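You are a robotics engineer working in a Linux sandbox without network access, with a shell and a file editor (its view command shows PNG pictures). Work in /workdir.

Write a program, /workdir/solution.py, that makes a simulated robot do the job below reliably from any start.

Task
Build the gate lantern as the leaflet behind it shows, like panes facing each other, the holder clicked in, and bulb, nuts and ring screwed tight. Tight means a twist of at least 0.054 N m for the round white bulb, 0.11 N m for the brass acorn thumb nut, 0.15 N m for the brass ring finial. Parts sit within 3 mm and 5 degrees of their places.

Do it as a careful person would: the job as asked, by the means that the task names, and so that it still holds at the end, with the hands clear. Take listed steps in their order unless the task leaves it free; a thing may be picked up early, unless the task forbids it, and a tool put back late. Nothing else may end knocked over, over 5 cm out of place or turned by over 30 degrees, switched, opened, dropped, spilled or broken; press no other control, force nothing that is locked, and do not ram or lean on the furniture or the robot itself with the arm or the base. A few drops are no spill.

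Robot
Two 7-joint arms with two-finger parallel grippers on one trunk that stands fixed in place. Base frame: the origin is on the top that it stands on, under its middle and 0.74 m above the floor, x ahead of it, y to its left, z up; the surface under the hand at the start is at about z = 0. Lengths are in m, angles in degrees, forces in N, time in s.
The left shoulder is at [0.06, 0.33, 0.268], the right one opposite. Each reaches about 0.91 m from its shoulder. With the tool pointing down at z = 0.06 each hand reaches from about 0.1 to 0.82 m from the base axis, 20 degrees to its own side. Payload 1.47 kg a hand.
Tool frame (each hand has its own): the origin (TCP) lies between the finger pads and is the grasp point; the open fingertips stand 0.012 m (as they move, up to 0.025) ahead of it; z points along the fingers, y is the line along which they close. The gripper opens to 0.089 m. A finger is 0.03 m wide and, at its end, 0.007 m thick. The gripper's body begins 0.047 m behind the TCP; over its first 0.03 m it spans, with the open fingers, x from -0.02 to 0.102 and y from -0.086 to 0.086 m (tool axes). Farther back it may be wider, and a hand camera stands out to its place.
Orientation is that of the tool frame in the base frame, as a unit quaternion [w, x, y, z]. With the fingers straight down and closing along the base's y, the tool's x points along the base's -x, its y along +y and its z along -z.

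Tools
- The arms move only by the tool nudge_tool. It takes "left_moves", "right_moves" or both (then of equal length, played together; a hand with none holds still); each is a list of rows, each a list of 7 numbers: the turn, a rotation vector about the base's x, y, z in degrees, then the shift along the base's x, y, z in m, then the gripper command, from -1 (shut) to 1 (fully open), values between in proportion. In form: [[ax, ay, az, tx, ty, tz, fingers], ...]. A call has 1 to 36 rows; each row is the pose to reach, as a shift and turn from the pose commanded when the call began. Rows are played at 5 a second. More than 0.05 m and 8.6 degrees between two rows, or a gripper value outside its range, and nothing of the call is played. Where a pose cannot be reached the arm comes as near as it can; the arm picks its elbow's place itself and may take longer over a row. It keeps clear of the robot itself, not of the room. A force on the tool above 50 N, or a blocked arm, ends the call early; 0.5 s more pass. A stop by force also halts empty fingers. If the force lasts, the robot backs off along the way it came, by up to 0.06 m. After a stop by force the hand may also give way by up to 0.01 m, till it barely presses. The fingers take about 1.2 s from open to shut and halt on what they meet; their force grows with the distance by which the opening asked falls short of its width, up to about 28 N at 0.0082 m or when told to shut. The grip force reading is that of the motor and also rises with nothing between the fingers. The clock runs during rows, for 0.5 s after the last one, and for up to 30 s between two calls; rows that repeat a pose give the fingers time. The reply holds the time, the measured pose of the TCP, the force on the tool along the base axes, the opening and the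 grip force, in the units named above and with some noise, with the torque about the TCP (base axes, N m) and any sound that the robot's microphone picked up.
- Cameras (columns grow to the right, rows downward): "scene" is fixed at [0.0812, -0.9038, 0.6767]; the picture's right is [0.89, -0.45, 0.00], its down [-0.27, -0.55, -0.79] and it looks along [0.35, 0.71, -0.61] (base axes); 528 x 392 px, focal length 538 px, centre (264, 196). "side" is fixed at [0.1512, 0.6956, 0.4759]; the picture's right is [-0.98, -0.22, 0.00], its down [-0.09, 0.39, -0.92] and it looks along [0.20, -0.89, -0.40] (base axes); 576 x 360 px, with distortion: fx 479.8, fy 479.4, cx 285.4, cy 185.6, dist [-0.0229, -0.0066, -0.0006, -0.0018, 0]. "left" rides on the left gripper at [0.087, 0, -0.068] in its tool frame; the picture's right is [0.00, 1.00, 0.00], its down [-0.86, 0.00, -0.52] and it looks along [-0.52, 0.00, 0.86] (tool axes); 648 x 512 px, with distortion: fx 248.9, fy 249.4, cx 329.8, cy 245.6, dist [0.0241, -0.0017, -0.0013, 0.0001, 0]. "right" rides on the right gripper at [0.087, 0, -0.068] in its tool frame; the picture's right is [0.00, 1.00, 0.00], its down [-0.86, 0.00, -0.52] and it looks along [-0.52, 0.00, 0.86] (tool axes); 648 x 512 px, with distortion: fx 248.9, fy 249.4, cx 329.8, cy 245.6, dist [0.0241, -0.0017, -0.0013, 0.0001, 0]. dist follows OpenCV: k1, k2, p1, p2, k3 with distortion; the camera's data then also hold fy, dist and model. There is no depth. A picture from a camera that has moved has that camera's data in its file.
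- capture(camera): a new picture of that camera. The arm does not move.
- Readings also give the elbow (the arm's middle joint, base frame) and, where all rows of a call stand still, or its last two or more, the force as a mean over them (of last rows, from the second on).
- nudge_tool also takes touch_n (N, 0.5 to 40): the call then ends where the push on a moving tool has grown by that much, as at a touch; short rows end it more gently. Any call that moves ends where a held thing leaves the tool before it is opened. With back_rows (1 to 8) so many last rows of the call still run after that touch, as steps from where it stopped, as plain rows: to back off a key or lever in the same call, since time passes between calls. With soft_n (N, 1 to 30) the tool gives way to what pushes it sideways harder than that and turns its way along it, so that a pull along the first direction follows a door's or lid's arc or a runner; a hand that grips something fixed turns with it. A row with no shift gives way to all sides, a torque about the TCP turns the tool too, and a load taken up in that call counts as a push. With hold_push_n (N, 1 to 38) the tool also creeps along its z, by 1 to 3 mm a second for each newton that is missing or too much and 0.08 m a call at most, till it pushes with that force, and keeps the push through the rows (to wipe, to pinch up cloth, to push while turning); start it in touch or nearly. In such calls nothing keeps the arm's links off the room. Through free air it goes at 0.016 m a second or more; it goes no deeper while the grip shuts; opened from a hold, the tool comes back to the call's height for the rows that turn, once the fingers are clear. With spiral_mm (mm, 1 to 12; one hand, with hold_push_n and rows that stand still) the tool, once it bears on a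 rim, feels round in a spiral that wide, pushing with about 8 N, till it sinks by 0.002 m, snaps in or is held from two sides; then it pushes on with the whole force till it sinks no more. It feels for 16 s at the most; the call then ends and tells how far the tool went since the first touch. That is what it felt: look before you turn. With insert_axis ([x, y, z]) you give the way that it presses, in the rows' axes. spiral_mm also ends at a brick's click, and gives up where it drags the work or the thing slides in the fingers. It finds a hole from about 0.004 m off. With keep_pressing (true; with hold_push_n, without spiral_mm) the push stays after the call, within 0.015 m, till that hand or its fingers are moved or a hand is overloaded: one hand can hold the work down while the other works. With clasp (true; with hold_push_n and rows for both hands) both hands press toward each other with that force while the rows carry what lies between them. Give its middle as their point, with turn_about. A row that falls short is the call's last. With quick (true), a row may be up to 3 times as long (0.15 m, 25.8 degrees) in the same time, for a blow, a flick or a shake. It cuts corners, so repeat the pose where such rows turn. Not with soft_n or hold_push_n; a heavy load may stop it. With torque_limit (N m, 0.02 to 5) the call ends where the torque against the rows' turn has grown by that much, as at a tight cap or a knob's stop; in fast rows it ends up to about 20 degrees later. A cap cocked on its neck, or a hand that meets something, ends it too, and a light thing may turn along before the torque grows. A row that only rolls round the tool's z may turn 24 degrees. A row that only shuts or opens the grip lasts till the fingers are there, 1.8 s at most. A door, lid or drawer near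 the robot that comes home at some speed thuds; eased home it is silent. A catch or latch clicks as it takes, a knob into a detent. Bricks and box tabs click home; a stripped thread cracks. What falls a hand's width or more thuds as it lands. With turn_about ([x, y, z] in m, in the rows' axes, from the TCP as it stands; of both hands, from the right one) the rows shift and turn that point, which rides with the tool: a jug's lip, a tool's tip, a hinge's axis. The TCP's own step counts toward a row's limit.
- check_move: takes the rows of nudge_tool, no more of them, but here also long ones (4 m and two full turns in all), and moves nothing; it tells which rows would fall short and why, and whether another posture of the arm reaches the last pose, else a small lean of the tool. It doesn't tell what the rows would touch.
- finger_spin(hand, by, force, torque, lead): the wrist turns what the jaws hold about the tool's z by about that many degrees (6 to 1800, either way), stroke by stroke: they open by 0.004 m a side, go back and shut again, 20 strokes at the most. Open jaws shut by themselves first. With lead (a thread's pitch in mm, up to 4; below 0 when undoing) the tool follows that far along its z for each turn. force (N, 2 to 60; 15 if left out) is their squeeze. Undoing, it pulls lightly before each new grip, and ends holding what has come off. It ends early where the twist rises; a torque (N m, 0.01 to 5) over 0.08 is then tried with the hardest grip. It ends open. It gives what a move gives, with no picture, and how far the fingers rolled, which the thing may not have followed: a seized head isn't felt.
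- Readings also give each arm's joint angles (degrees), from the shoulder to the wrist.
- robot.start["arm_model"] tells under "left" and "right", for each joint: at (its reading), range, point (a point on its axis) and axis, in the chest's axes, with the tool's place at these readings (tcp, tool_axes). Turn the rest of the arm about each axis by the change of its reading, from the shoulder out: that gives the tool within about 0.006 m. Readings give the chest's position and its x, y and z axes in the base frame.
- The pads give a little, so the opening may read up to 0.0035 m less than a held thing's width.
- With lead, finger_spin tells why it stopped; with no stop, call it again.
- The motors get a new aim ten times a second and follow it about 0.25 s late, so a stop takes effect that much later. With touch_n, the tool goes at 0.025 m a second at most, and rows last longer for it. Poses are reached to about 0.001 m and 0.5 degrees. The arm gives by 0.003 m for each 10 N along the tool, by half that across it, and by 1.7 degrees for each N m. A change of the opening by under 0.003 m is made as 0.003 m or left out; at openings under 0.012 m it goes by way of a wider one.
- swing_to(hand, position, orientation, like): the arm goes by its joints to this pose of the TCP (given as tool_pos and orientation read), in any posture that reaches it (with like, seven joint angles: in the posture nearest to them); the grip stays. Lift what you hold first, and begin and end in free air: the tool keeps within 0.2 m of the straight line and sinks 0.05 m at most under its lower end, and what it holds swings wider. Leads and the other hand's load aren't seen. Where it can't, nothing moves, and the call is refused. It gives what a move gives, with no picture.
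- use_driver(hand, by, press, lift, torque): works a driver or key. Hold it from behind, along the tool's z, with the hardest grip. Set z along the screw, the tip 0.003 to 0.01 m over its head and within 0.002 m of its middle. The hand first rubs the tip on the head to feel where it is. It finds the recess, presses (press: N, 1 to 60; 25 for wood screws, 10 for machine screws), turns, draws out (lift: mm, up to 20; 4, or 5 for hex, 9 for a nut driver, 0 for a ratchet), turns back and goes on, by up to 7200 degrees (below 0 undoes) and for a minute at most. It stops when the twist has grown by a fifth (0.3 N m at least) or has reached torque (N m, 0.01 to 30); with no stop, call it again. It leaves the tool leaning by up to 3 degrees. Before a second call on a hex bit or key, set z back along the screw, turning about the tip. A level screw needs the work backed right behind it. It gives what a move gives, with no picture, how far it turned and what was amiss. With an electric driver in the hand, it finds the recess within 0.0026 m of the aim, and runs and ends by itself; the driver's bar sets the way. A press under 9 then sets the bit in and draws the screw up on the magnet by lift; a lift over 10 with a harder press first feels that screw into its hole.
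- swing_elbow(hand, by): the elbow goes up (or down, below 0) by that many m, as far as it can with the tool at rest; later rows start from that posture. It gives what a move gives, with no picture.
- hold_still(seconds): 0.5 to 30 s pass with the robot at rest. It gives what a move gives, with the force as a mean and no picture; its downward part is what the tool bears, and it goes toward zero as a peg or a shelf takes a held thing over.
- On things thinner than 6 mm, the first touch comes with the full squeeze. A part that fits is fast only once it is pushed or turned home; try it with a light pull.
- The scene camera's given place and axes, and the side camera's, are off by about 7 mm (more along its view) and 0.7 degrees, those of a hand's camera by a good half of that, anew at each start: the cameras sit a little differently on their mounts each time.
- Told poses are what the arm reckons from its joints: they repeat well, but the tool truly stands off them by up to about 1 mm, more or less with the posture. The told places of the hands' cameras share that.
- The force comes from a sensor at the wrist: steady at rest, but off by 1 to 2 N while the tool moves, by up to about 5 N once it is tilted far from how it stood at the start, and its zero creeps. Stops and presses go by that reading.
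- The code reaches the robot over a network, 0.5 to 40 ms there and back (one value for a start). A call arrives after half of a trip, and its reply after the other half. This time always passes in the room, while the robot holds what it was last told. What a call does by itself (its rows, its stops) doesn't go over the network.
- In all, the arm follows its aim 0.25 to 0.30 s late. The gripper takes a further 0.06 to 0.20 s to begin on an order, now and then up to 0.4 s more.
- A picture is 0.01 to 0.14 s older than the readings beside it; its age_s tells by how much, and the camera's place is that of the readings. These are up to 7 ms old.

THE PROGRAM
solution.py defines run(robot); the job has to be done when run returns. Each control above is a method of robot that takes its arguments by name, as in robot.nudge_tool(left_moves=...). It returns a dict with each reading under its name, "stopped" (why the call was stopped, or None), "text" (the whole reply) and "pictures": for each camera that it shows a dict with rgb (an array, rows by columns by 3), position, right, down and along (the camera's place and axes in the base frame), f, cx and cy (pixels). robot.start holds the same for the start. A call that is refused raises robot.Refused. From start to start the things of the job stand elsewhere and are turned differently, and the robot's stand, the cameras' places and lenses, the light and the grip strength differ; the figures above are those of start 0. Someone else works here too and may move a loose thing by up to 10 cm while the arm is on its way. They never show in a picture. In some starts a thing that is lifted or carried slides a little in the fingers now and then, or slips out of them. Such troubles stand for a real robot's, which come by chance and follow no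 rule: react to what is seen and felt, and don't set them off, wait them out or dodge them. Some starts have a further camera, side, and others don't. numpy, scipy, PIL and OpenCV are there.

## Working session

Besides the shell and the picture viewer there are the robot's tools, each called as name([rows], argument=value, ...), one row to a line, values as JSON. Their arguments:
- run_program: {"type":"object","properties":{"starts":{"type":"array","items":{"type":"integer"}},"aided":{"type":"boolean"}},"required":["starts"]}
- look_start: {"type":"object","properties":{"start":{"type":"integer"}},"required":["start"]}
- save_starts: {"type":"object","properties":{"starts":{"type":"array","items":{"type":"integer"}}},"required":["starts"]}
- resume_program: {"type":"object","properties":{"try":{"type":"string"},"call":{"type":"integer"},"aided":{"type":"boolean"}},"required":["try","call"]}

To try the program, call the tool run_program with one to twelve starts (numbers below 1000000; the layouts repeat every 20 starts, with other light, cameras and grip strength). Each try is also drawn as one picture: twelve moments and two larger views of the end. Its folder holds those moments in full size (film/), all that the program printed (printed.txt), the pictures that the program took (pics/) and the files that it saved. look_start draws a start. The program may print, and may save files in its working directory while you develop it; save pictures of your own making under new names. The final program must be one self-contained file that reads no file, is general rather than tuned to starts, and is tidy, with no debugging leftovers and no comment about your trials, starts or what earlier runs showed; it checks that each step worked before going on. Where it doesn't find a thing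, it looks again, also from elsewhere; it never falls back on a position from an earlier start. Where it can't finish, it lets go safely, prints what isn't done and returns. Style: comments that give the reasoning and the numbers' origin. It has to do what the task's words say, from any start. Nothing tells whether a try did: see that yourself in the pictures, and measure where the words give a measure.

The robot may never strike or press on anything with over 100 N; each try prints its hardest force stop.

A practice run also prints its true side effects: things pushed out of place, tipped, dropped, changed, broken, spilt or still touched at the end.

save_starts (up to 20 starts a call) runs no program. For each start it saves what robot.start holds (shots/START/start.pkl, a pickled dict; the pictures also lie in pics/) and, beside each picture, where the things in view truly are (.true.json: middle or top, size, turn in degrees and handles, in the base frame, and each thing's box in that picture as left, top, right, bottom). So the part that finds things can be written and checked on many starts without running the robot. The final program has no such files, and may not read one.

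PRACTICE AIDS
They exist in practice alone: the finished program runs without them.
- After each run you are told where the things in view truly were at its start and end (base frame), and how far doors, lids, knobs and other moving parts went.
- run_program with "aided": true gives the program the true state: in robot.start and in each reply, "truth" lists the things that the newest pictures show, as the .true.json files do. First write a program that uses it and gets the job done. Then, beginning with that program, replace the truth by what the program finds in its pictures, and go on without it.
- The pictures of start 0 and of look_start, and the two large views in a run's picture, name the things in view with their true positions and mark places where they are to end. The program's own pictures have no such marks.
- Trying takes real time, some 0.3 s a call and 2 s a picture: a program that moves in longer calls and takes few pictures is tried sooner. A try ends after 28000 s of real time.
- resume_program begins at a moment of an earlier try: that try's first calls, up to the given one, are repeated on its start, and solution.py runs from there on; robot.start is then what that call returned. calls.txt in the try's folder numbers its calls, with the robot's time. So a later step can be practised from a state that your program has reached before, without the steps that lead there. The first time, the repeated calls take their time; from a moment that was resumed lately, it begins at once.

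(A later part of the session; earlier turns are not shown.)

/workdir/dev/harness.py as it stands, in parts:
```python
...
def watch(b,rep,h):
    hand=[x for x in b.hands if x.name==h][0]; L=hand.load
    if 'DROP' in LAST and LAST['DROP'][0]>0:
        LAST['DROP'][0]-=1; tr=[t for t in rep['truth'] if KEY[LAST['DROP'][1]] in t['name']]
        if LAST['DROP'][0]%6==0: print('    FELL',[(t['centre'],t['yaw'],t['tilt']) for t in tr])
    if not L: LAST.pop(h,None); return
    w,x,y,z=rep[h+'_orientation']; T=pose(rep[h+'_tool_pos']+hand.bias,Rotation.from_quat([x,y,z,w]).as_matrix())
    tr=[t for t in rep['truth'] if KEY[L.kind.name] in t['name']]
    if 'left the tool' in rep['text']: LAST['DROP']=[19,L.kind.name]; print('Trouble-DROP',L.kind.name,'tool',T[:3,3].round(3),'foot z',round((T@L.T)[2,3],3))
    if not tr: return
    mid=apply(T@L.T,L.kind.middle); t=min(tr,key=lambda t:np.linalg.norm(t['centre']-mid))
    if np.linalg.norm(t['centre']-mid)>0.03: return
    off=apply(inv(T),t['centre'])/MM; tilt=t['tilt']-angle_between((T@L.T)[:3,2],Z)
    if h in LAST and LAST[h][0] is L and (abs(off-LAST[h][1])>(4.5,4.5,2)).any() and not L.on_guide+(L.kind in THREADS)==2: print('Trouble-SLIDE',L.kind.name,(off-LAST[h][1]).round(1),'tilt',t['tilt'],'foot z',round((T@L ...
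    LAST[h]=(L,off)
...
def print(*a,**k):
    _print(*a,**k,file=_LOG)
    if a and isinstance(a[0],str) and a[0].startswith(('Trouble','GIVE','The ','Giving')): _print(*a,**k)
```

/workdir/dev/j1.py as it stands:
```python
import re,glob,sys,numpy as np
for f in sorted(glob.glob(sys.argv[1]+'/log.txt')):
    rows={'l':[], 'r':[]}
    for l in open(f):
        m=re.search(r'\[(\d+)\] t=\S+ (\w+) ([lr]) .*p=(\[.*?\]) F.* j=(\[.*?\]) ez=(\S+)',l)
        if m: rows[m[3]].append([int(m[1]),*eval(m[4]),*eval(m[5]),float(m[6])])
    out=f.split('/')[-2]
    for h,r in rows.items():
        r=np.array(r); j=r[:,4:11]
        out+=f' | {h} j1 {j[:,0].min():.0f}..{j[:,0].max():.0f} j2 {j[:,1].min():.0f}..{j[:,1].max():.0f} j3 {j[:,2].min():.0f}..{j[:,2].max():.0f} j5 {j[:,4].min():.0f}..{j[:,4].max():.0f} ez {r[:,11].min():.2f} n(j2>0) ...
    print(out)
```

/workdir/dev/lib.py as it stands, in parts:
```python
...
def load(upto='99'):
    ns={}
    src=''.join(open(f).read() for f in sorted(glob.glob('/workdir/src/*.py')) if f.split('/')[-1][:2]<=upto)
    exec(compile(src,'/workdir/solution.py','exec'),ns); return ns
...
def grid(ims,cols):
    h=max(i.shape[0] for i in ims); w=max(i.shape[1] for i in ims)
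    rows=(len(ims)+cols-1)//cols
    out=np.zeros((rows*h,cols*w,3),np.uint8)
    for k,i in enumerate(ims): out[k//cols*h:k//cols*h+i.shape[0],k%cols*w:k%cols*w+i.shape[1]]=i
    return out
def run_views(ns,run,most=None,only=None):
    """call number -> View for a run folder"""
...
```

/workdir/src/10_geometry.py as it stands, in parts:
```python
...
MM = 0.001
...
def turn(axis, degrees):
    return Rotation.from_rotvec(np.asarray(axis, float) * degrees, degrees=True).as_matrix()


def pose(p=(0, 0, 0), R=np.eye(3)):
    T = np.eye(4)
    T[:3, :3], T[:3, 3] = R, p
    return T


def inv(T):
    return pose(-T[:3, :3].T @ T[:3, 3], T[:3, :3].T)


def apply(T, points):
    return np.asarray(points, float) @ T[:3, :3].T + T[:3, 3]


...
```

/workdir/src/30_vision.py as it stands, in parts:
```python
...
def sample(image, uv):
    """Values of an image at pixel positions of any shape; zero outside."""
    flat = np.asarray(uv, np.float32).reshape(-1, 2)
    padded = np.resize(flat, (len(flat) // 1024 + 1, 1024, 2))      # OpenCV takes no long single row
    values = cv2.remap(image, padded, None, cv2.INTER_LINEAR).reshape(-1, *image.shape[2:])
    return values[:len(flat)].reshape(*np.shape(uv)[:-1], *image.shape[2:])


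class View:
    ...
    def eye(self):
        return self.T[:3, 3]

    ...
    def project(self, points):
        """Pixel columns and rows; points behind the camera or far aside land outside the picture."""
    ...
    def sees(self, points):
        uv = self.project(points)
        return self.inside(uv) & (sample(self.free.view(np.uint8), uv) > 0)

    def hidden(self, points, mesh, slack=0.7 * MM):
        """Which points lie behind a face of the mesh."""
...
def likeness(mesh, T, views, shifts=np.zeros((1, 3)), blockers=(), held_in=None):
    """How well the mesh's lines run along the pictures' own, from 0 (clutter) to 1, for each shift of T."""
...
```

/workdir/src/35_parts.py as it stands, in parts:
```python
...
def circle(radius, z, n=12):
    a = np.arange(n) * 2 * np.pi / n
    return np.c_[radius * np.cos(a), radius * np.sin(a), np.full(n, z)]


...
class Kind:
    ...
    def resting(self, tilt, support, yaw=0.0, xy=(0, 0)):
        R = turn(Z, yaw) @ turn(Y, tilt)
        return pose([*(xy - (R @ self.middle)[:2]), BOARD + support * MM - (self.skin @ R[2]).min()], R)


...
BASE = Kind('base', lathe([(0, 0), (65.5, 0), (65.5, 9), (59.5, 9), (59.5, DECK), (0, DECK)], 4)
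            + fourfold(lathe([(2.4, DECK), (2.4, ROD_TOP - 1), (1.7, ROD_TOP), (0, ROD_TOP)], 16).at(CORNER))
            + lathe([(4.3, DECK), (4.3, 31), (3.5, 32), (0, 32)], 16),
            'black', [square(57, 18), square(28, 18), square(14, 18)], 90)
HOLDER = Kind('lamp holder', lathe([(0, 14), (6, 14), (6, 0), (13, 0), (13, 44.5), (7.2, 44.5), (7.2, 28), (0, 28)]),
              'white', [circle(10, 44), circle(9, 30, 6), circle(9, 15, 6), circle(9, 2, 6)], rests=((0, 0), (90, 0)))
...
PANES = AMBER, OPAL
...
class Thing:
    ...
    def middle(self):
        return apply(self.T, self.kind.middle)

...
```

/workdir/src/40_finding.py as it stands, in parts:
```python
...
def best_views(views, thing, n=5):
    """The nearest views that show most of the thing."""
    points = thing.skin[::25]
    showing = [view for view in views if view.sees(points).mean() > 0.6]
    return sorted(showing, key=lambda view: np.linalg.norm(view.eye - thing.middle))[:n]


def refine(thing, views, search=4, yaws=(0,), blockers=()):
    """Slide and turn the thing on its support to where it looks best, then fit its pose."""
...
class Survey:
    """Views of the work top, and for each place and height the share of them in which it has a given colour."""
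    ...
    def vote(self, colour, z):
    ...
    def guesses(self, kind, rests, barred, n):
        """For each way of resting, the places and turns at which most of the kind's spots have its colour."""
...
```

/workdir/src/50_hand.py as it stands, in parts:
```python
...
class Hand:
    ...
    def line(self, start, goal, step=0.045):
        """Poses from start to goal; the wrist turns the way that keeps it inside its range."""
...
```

View /workdir/v/a.png

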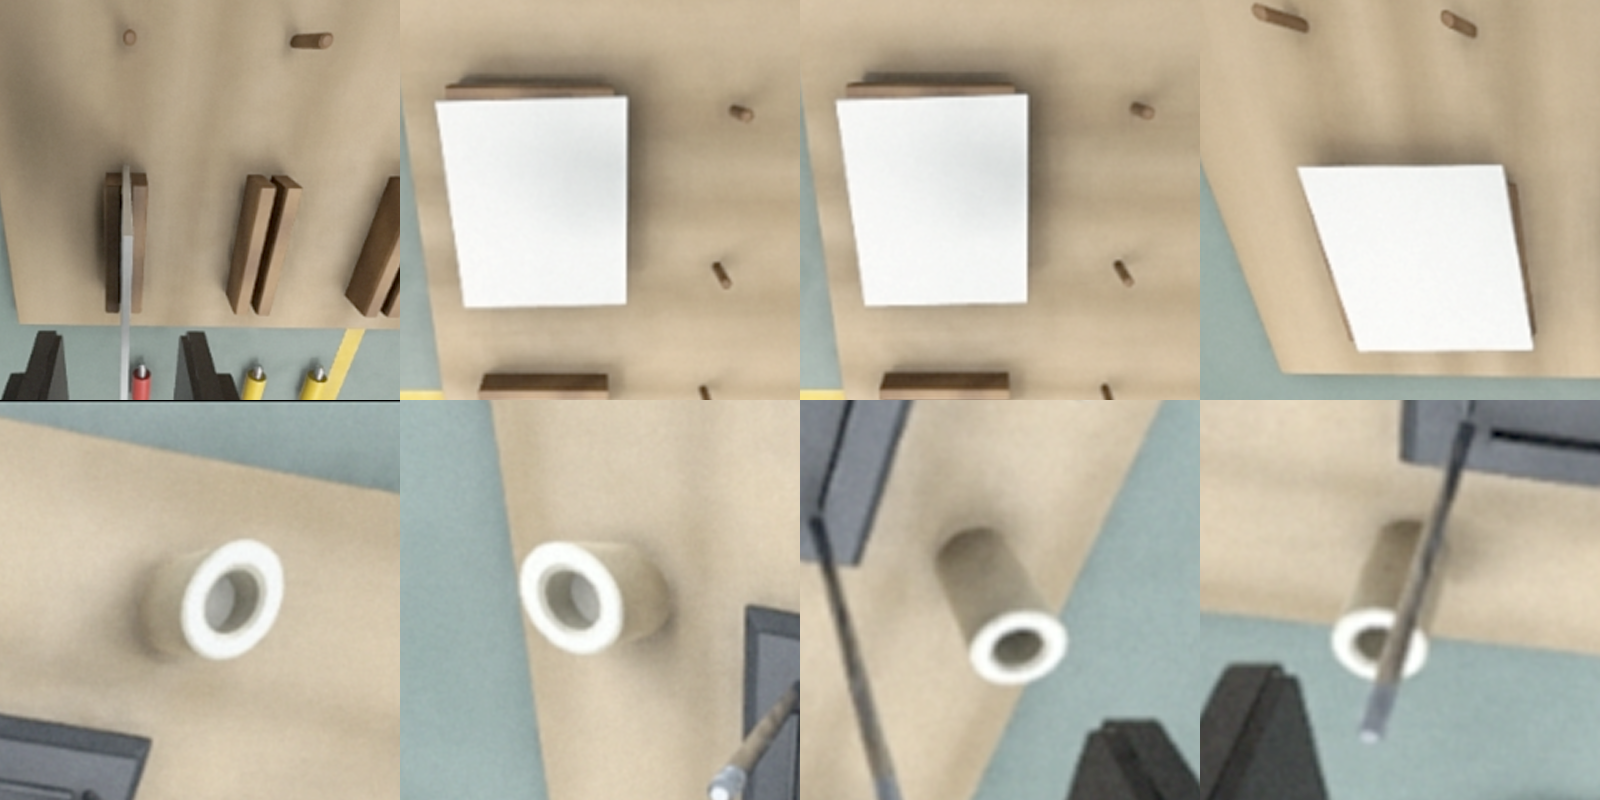

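```bash
cd /workdir; grep -n -B9 -A3 "did not get to" runs/037_start60/log.txt | cut -c1-330 | head -40; grep -n -B14 "post is not seen" runs/037_start56/log.txt | cut -c1-200;  python dev/j1.py 'runs/037_*'
```

```text
437-   [294] t=566.8 nudge l 1  p=[395.5, 144.5, 105.3] F=[-1.2, 0.6, -0.2] Mz=0.03 w=2.9/25.0 j=[-6, -6, 35, 145, 5, 40, -65] ez=0.56 
438-   [295] t=568.1 nudge l 4  p=[396.0, 144.7, 135.1] F=[-0.7, 0.1, -0.9] Mz=0.01 w=2.9/24.9 j=[-5, -10, 34, 143, 8, 46, -68] ez=0.56 
439-  place score 5.2
440-   [296] t=570.7 nudge l 9  p=[376.5, 1.1, 257.3] F=[-0.1, 0.3, -0.6] Mz=-0.02 w=2.9/25.0 j=[-6, -6, 50, 116, 5, 68, -11] ez=0.56 
441-   [297] t=573.1 nudge l 9  p=[350.7, -200.9, 243.6] F=[-0.4, 0.0, -0.5] Mz=-0.01 w=2.9/25.0 j=[31, 34, 44, 77, -23, 78, 74] ez=0.49 
442-   [298] capture left
443-  load [ 2.82 -0.12  0.06] [-0.08  0.88  0.34] [0.6  0.63] 0 11
444-  lantern [ 349.57 -153.2    12.15] [ 0.    0.01 -0.22] 0.55
445-   [299] t=574.4 nudge l 3  p=[350.1, -201.6, 230.1] F=[0.9, 0.7, 10.0] Mz=-0.03 w=3.3/25.7 j=[29, 34, 46, 80, -23, 76, 74] ez=0.49 
446:Trouble: the left hand did not get to [ 0.348 -0.199  0.223]: None.
447-   [300] t=575.8 nudge l 4  p=[349.1, -200.1, 242.8] F=[1.0, 0.3, -1.0] Mz=-0.02 w=2.9/25.3 j=[29, 34, 46, 78, -23, 78, 74] ez=0.49 
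448:Trouble: the left hand did not get to [ 0.349 -0.201  0.249]: None.
449-   [301] t=577.4 nudge l 5  p=[348.5, -200.3, 263.0] F=[-0.3, 0.3, -0.8] Mz=-0.01 w=2.9/24.8 j=[30, 33, 46, 75, -22, 81, 74] ez=0.49 
450-   [302] t=579.6 nudge l 8  p=[379.1, 31.1, 259.1] F=[0.0, 0.1, -0.5] Mz=-0.02 w=2.9/25.1 j=[-10, -11, 50, 119, 8, 69, -24] ez=0.56 
451-   [303] t=581.8 nudge l 8  p=[394.7, 146.3, 140.0] F=[-0.2, 0.3, -0.5] Mz=-0.01 w=2.9/25.1 j=[-8, -11, 37, 142, 8, 48, -67] ez=0.56 
258-   [182] capture left
259-  load [-0.96 -0.08  0.1 ] [ 0.01 -0.42  0.05] [0.45 0.45] 0 0
260-  lantern [351.   -54.93  12.06] [-0.01  0.01 -0.08] 0.58
261-   [183] t=376.2 nudge l 1  p=[396.7, -100.8, 242.6] F=[0.2, -0.1, 0.0] Mz=-0.01 w=18.1/27.8 j=[-89, -19, 135, 96, 14, 71, 42] ez=0.53 
262-   [184] t=379.6 nudge l 14 {'touch_n': 3} p=[397.1, -101.0, 229.9] F=[0.1, -0.2, 0.0] Mz=-0.01 w=18.1/28.2 j=[-89, -20, 135, 98, 14, 69, 42] ez=0.53 
263-  peck [0.6 0.2] short 102.3 entry 110.0
264-   [185] t=385.9 nudge l 29 {'touch_n': 6} p=[397.0, -100.7, 128.0] F=[-0.4, 0.2, 0.8] Mz=0.0 w=18.1/28.2 j=[-91, -27, 138, 107, 21, 55, 38] ez=0.51 stopped in row 29: TOUCH
265-  short 0.4 [-0.4  0.2  0.8] [0.04 0.14 0.  ] [-0.1  0.3  0.4]
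266-   [186] t=387.0 nudge l 1  p=[397.0, -100.7, 128.0] F=[0.3, -0.2, 0.5] Mz=0.0 w=30.4/0.1 j=[-91, -27, 138, 107, 21, 55, 38] ez=0.51 
267-   [187] t=388.2 nudge l 3  p=[397.0, -100.8, 158.2] F=[0.0, 0.0, 0.1] Mz=-0.01 w=30.4/0.1 j=[-89, -24, 136, 105, 19, 58, 39] ez=0.52 
268-   [188] t=389.4 nudge l 1  p=[397.4, -101.2, 158.2] F=[0.1, 0.0, 0.2] Mz=-0.01 w=50.4/0.1 j=[-89, -24, 136, 105, 20, 58, 39] ez=0.52 
269-   [189] capture left
270-  lantern [350.79 -54.75  11.84] [0.01 0.01 0.02] 0.57
271-  CONFIRM post [-0.6  0.1  6.2] 0.7 0.34
272:Trouble: the post is not seen in its place.
037_start49 | l j1 -33..58 j2 -60..39 j3 -39..80 j5 -44..46 ez 0.45 n(j2>0)=111 | r j1 -56..52 j2 -68..-3 j3 -38..78 j5 -30..61 ez 0.40 n(j2>0)=0
037_start50 | l j1 -51..-50 j2 104..110 j3 154..155 j5 -79..-75 ez 0.21 n(j2>0)=26 | r j1 -9..23 j2 -42..-41 j3 -15..-12 j5 -10..-8 ez 0.52 n(j2>0)=0
037_start54 | l j1 -40..48 j2 -61..11 j3 -33..56 j5 -25..62 ez 0.45 n(j2>0)=24 | r j1 -153..64 j2 -60..58 j3 -31..170 j5 -48..67 ez 0.41 n(j2>0)=124
037_start55 | l j1 -27..61 j2 -63..-3 j3 -38..39 j5 -32..9 ez 0.45 n(j2>0)=0 | r j1 -40..32 j2 -56..-3 j3 -20..73 j5 -14..54 ez 0.45 n(j2>0)=0
037_start56 | l j1 -175..51 j2 -66..74 j3 -42..166 j5 -50..78 ez 0.39 n(j2>0)=135 | r j1 -54..105 j2 -58..10 j3 -110..94 j5 -48..71 ez 0.45 n(j2>0)=35
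037_start60 | l j1 -171..77 j2 -59..76 j3 -40..154 j5 -53..63 ez 0.38 n(j2>0)=198 | r j1 -54..66 j2 -61..18 j3 -61..58 j5 -55..70 ez 0.45 n(j2>0)=7
037_start63 | l j1 -175..55 j2 -61..80 j3 -40..168 j5 -52..36 ez 0.36 n(j2>0)=172 | r j1 -24..79 j2 -61..-3 j3 -50..35 j5 -36..16 ez 0.45 n(j2>0)=0
037_start66 | l j1 -173..44 j2 -56..75 j3 -37..154 j5 -64..66 ez 0.38 n(j2>0)=97 | r j1 -49..83 j2 -58..22 j3 -99..83 j5 -36..77 ez 0.47 n(j2>0)=8
037_start67 | l j1 -54..50 j2 -63..21 j3 -28..102 j5 -26..86 ez 0.44 n(j2>0)=31 | r j1 -174..85 j2 -63..61 j3 -50..167 j5 -35..69 ez 0.40 n(j2>0)=135
037_start72 | l j1 -79..60 j2 -69..48 j3 -42..136 j5 -47..74 ez 0.41 n(j2>0)=137 | r j1 -42..74 j2 -66..9 j3 -36..63 j5 -34..71 ez 0.43 n(j2>0)=5
```

```bash
cd /workdir; grep -h "" /dev/null; for r in runs/02[79]_* runs/03[027]_*; do f=$r/log.txt; [ -f $f ] || f=$r/printed.txt; echo -n "$(basename $r): "; grep -a "Trouble-DROP\|Trouble-SLIDE\|slipped out" $f | sed 's/Trouble-//; s/tool \[[^]]*\]//; s/tilt [0-9]* //; s/foot z/z/; s/Trouble: the \(.*\) slipped out of the fingers./(\1 out)/' | tr '\n' ';' | tr -s ' ' | cut -c1-420; echo; done
```

```text
027_start0: 
027_start10: 
027_start16: (opal pane out);(top frame out);

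027_start6: 
029_start21: 
029_start22: 
029_start23: 
029_start24: 
029_start25: 
029_start27: 
029_start28: SLIDE amber pane [-2.2 -1.4 -0.7] z 0.149;SLIDE amber pane [-2.6 -0.2 -0.1] z 0.149;SLIDE opal pane [-3.5 -0.3 -0. ] z 0.15;SLIDE opal pane [-2.5 2.6 0.1] z 0.149;

029_start29: 
029_start31: SLIDE bulb [-1.7 1.6 0.1] z 0.249;SLIDE post [-2. -1. -0.2] z 0.153;SLIDE post [-2.4 -1.1 0.6] z 0.152;SLIDE nut [-1. 2.6 -0.5] z 0.152;

029_start32: 
029_start37: SLIDE bulb [ 1.7 2.2 -0.6] z 0.086;SLIDE post [-2.2 1. 0.1] z 0.152;SLIDE amber pane [1.6 1.7 1. ] z 0.149;

029_start39: 
030_start21: DROP amber pane z 0.042;(amber pane out);

030_start22: 
030_start23: 
030_start27: 
030_start28: 
030_start29: SLIDE lamp holder [-0.4 -1. 11.3] z 0.057;

030_start32: SLIDE lamp holder [-0.3 0. -3.7] z 0.025;SLIDE lamp holder [ 0.4 0.1 -4.2] z 0.021;SLIDE bulb [-0.2 -0.6 4.1] z 0.087;

030_start36: SLIDE amber pane [-1.4 -2. 6.8] z 0.15;

030_start37: DROP post z 0.042;(post out);

030_start39: SLIDE lamp holder [-1.1 0.9 -2.6] z 0.026;SLIDE lamp holder [ 0.2 0.1 -2.3] z 0.019;SLIDE bulb [ 0.1 -0.1 2.9] z 0.074;SLIDE bulb [-1.4 2.4 4.5] z 0.047;

032_start41: SLIDE post [-1. 0.9 2.8] z 0.152;SLIDE top frame [-1.1 0.8 5.3] z 0.151;SLIDE top frame [ 0.7 -0.4 -3.1] z 0.122;

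032_start42: 
032_start44: 
032_start45: 
032_start48: 
032_start52: DROP opal pane z 0.042;(opal pane out);

032_start53: SLIDE lamp holder [-1.2 0.1 9.8] z 0.056;DROP amber pane z 0.042;(amber pane out);SLIDE amber pane [0.1 1.2 2.2] z 0.149;DROP ring finial z 0.24;(ring finial out);

032_start57: 
032_start58: SLIDE opal pane [-0.4 -1.1 5.7] z 0.15;DROP nut z 0.173;(nut out);

032_start59: 
037_start49: DROP post z 0.042;(post out);DROP opal pane z 0.164;(opal pane out);

037_start50: 
037_start54: SLIDE post [-0. -0.1 2.4] z 0.164;

037_start55: 
037_start56: 
037_start60: DROP post z 0.042;(post out);DROP post z 0.042;(post out);

037_start63: DROP post z 0.042;(post out);SLIDE top frame [ 1. 0.9 -2.2] z 0.12;

037_start66: 
037_start67: 
037_start72: SLIDE post [ 0.3 -0.3 2.1] z 0.152;
```

```bash
cd /workdir/dev; cat g3.py | head -30; cat > /tmp/a.py <<'E'
import sys; sys.path.insert(0,'/workdir/dev')
from lib import *
ns=load(); globals().update({k:v for k,v in ns.items() if not k.startswith('__') and k not in('grid','load')})
V=run_views(ns,'037_start55'); ks=sorted(V); print(ks[:40])
for sel,P in (([k for k in ks if 52<k<86],(0.196,0.058)),(ks[:18],(0.205,0.12))):
    S=Survey([V[k] for k in sel])
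    T=HOLDER.resting(0,0,0,np.array(P))
    cell=tuple(((np.array(P)-S.corner)/S.CELL).round().astype(int))
    print([round(float(S.vote('white',s[2])[tuple(((s[:2]-S.corner)/S.CELL).round().astype(int))]),2) for s in apply(T,HOLDER.spots)])
    gs=list(S.guesses(HOLDER,HOLDER.rests,np.zeros(S.grid.shape[:2],bool),8))
    print([(g.middle.round(3).tolist(),round(float(g.merit),2)) for g in gs])
    t=Thing(HOLDER,T); vs=best_views(S.views,t); m=refine(t,vs,7); print(m.merit,m.middle,[round(likeness(HOLDER.mesh,m.T,[v])[0],2) for v in vs])
    for v in vs:
        px=sample(v.smooth,v.project(apply(m.T,circle(10,44.5)*MM))).mean(0); print(px.round(),v.wood.round(),np.log(px/v.wood+.03).round(2))
E
python /tmp/a.py
```

```text
from lib import *
import sys,time
ns=load(); exec(open('harness.py').read().replace("open('log.txt','w',buffering=1)","sys.stdout"),ns); globals().update(ns)
class R:
    start=pickle.load(open('/workdir/shots/0/start.pkl','rb')); Refused=KeyError
def builder(f):
    b=Builder(R); load_state(b,pickle.load(open(f,'rb'))); return b
if __name__=='__main__':
  for g in fitting_grips(NUT,(0,24,-24)):
    P=apply(g.tool,[[15*MM,0,fingertip(g.width)],[-15*MM,0,fingertip(g.width)]]); print((P/MM).round(1).tolist(),g.straight is g)
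    if g.tool[2,0]<0 and g.straight is not g: break
  for f,kinds in (('029_start27/state_2_*',[BULB,POST,AMBER,NUT]),('029_start37/state_0_38*',[NUT,POST,AMBER,DISC,ROOF]),('029_start28/state_0_38*',[NUT,POST,AMBER])):
    b=builder(sorted(glob.glob('/workdir/runs/'+f))[0]); print(f)
    for t in b.site.loose:
        if t.kind in kinds:
            t0=time.time(); sys.stdout.write(f'{t.kind.name[:5]} {(t.middle*1000).round()} '); h,g=b.choose(t)
            if g.makeshift:
                h.load=Load(t.kind,g,t.T); b.site.loose.remove(t); print(b.open_place(h,t.T)[:3,3],time.time()-t0)
[5, 7, 9, 11, 13, 16, 18, 20, 22, 24, 27, 29, 31, 33, 36, 38, 40, 42, 48, 55, 57, 59, 61, 63, 66, 68, 70, 72, 74, 78, 80, 82, 84, 90, 92, 94, 96, 98, 101, 103]
[0.17, 0.12, 0.11, 0.11, 0.11, 0.18, 0.13, 0.19, 0.17, 0.11, 0.16, 0.1, 0.02, 0.0, 0.11, 0.03, 0.07, 0.0, 0.0, 0.0, 0.0, 0.0, 0.02, 0.0, 0.0, 0.06, 0.0, 0.0, 0.01, 0.0]
[([0.514, 0.184, 0.034], 0.79), ([0.624, 0.05, 0.034], 0.72), ([0.11, 0.354, 0.034], 0.66), ([0.588, 0.15, 0.034], 0.65), ([0.598, 0.152, 0.034], 0.65), ([0.616, 0.164, 0.034], 0.65), ([0.632, 0.142, 0.034], 0.64), ([0.636, 0.088, 0.034], 0.53), ([0.522, 0.176, 0.025], 0.77), ([0.524, 0.192, 0.025], 0.76), ([0.522, 0.154, 0.025], 0.72), ([0.554, 0.164, 0.025], 0.69), ([0.554, 0.182, 0.025], 0.69), ([0.568, 0.16, 0.025], 0.68), ([0.552, 0.136, 0.025], 0.68), ([0.588, 0.154, 0.025], 0.68)]
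0.7211293575312292 [0.19687423 0.05907891 0.03421647] [np.float64(0.71), np.float64(0.74), np.float64(0.84), np.float64(0.54), np.float64(0.75)]
[241. 245. 243.] [144. 125. 110.] [0.54 0.69 0.81]
[250. 253. 249.] [144. 125. 110.] [0.57 0.72 0.83]
[244. 246. 241.] [144. 125. 110.] [0.55 0.69 0.8 ]
[205. 205. 197.] [144. 125. 110.] [0.38 0.52 0.6 ]
[240. 240. 227.] [152. 137. 111.] [0.47 0.58 0.73]
[0.45, 0.56, 0.55, 0.57, 0.56, 0.28, 0.3, 0.53, 0.52, 0.51, 0.51, 0.56, 0.16, 0.29, 0.07, 0.3, 0.22, 0.0, 0.0, 0.17, 0.26, 0.05, 0.0, 0.0, 0.0, 0.02, 0.17, 0.18, 0.0, 0.0]
[([0.514, 0.184, 0.034], 0.81), ([0.622, 0.054, 0.034], 0.77), ([0.586, 0.148, 0.034], 0.7), ([0.598, 0.154, 0.034], 0.69), ([0.568, 0.136, 0.034], 0.69), ([0.526, 0.114, 0.034], 0.69), ([0.53, 0.09, 0.034], 0.68), ([0.528, 0.08, 0.034], 0.68), ([0.522, 0.192, 0.025], 0.78), ([0.522, 0.176, 0.025], 0.78), ([0.538, 0.194, 0.025], 0.76), ([0.62, 0.048, 0.025], 0.73), ([0.522, 0.154, 0.025], 0.72), ([0.59, 0.156, 0.025], 0.72), ([0.536, 0.146, 0.025], 0.72), ([0.552, 0.164, 0.025], 0.71)]
0.7015556281703851 [0.20617066 0.12014244 0.03425181] [np.float64(0.69), np.float64(0.68), np.float64(0.73), np.float64(0.78), np.float64(0.54)]
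[217. 217. 204.] [152. 137. 111.] [0.38 0.48 0.63]
[220. 220. 206.] [152. 137. 111.] [0.39 0.49 0.64]
[241. 243. 237.] [144. 125. 110.] [0.53 0.68 0.78]
[228. 230. 223.] [144. 125. 110.] [0.48 0.63 0.72]
[103. 101.  95.] [152. 137. 111.] [-0.35 -0.26 -0.12]
```

```bash
cd /workdir/dev; cat > c1.py <<'E'
"""collect tints of materials over runs"""
from lib import *
ns=load(); globals().update({k:v for k,v in ns.items() if not k.startswith('__') and k not in('grid','load')})
KINDS={k.name:k for k in list(ns.values()) if isinstance(k,ns['Kind'])}
out=[]
for f in sorted(glob.glob('/workdir/runs/029_*')+glob.glob('/workdir/runs/03[027]_*')):
    st=sorted(glob.glob(f+'/state_0_*.pkl'),key=lambda s:int(s.split('_')[-1][:-4]))
    if not st: continue
    st=pickle.load(open(st[0],'rb')); run=f.split('/')[-1]
    V=run_views(ns,run,18); Q=np.eye(4) if 'v' in st else pose(R=turn(Z,90))
    things=[Thing(KINDS[k],T@Q if KINDS[k] in PANES else T) for k,T in st['site']['loose']]+[Thing(BASE,st['site']['T'])]
    for v in V.values():
        for t in things:
            if np.linalg.norm(v.eye-t.middle)>0.33: continue
            P=apply(t.T,t.kind.spots); P=P[v.sees(P)]
            for o in things:
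                if o is not t and len(P) and np.linalg.norm(o.middle-t.middle)<0.15: P=P[~v.hidden(P,o.mesh)]
            if len(P):
                top=apply(inv(t.T),P)[:,2]>t.kind.height-2*MM
                out.append((run,v.hand,t.kind.name,t.upright,sample(v.smooth,v.project(P)),v.wood,top))
        P=np.array([[0.14,y,0] for y in (-0.2,-0.1,0.1,0.2)]); P=P[v.sees(P)]
        if len(P): out.append((run,v.hand,'mat',True,sample(v.smooth,v.project(P)),v.wood,np.zeros(len(P),bool)))
pickle.dump(out,open('tints.pkl','wb'))
E
time python c1.py; cat > c2.py <<'E'
import pickle,numpy as np,cv2
D=pickle.load(open('tints.pkl','rb'))
groups={'holder top':lambda d:(d[2]=='lamp holder' and d[3],d[6]),'holder side':lambda d:(d[2]=='lamp holder' and d[3],~d[6]),'holder lying':lambda d:(d[2]=='lamp holder' and not d[3],None),'bulb':lambda d:(d[2]=='bulb',None),'opal':lambda d:(d[2]=='opal pane',None),'reflector':lambda d:(d[2]=='reflector',None),'mat':lambda d:(d[2]=='mat',None),'post':lambda d:(d[2]=='post',None)}
ims=[]
for name,g in groups.items():
    im=np.full((380,380,3),255,np.uint8); im2=im.copy()
    for a in (im,im2):
        for t in np.arange(-0.5,0.51,0.1): cv2.line(a,(int(190+t*380),0),(int(190+t*380),380),(220,220,220) if abs(t)>.01 else (0,0,0)); cv2.line(a,(0,int(190+t*380)),(380,int(190+t*380)),(220,220,220) if abs(t)>.01 else (0,0,0))
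    for d in D:
        ok,m=g(d)
        if not ok: continue
        px=d[4] if m is None else d[4][m]
        if not len(px): continue
        L=np.log(np.median(px,0)/d[5]+0.03); r,b,l=L[0]-L[1],L[2]-L[1],L[1]
        c=(0,0,255) if np.median(px,0).max()>235 else (200,80,0)
        cv2.circle(im,(int(190+r*380),int(190-b*380)),1,c,-1); cv2.circle(im2,(int(190+(b-r)*380-95),int(190-l*190)),1,c,-1)
    cv2.putText(im,name,(5,20),0,0.6,(0,0,0)); ims.append(np.vstack([im,im2]))
cv2.imwrite('/workdir/v/a.png',np.vstack([np.hstack(ims[:4]),np.hstack(ims[4:])]))
E
python c2.py
```

```text
real	0m13.782s
user	0m12.442s
sys	0m0.315s
```

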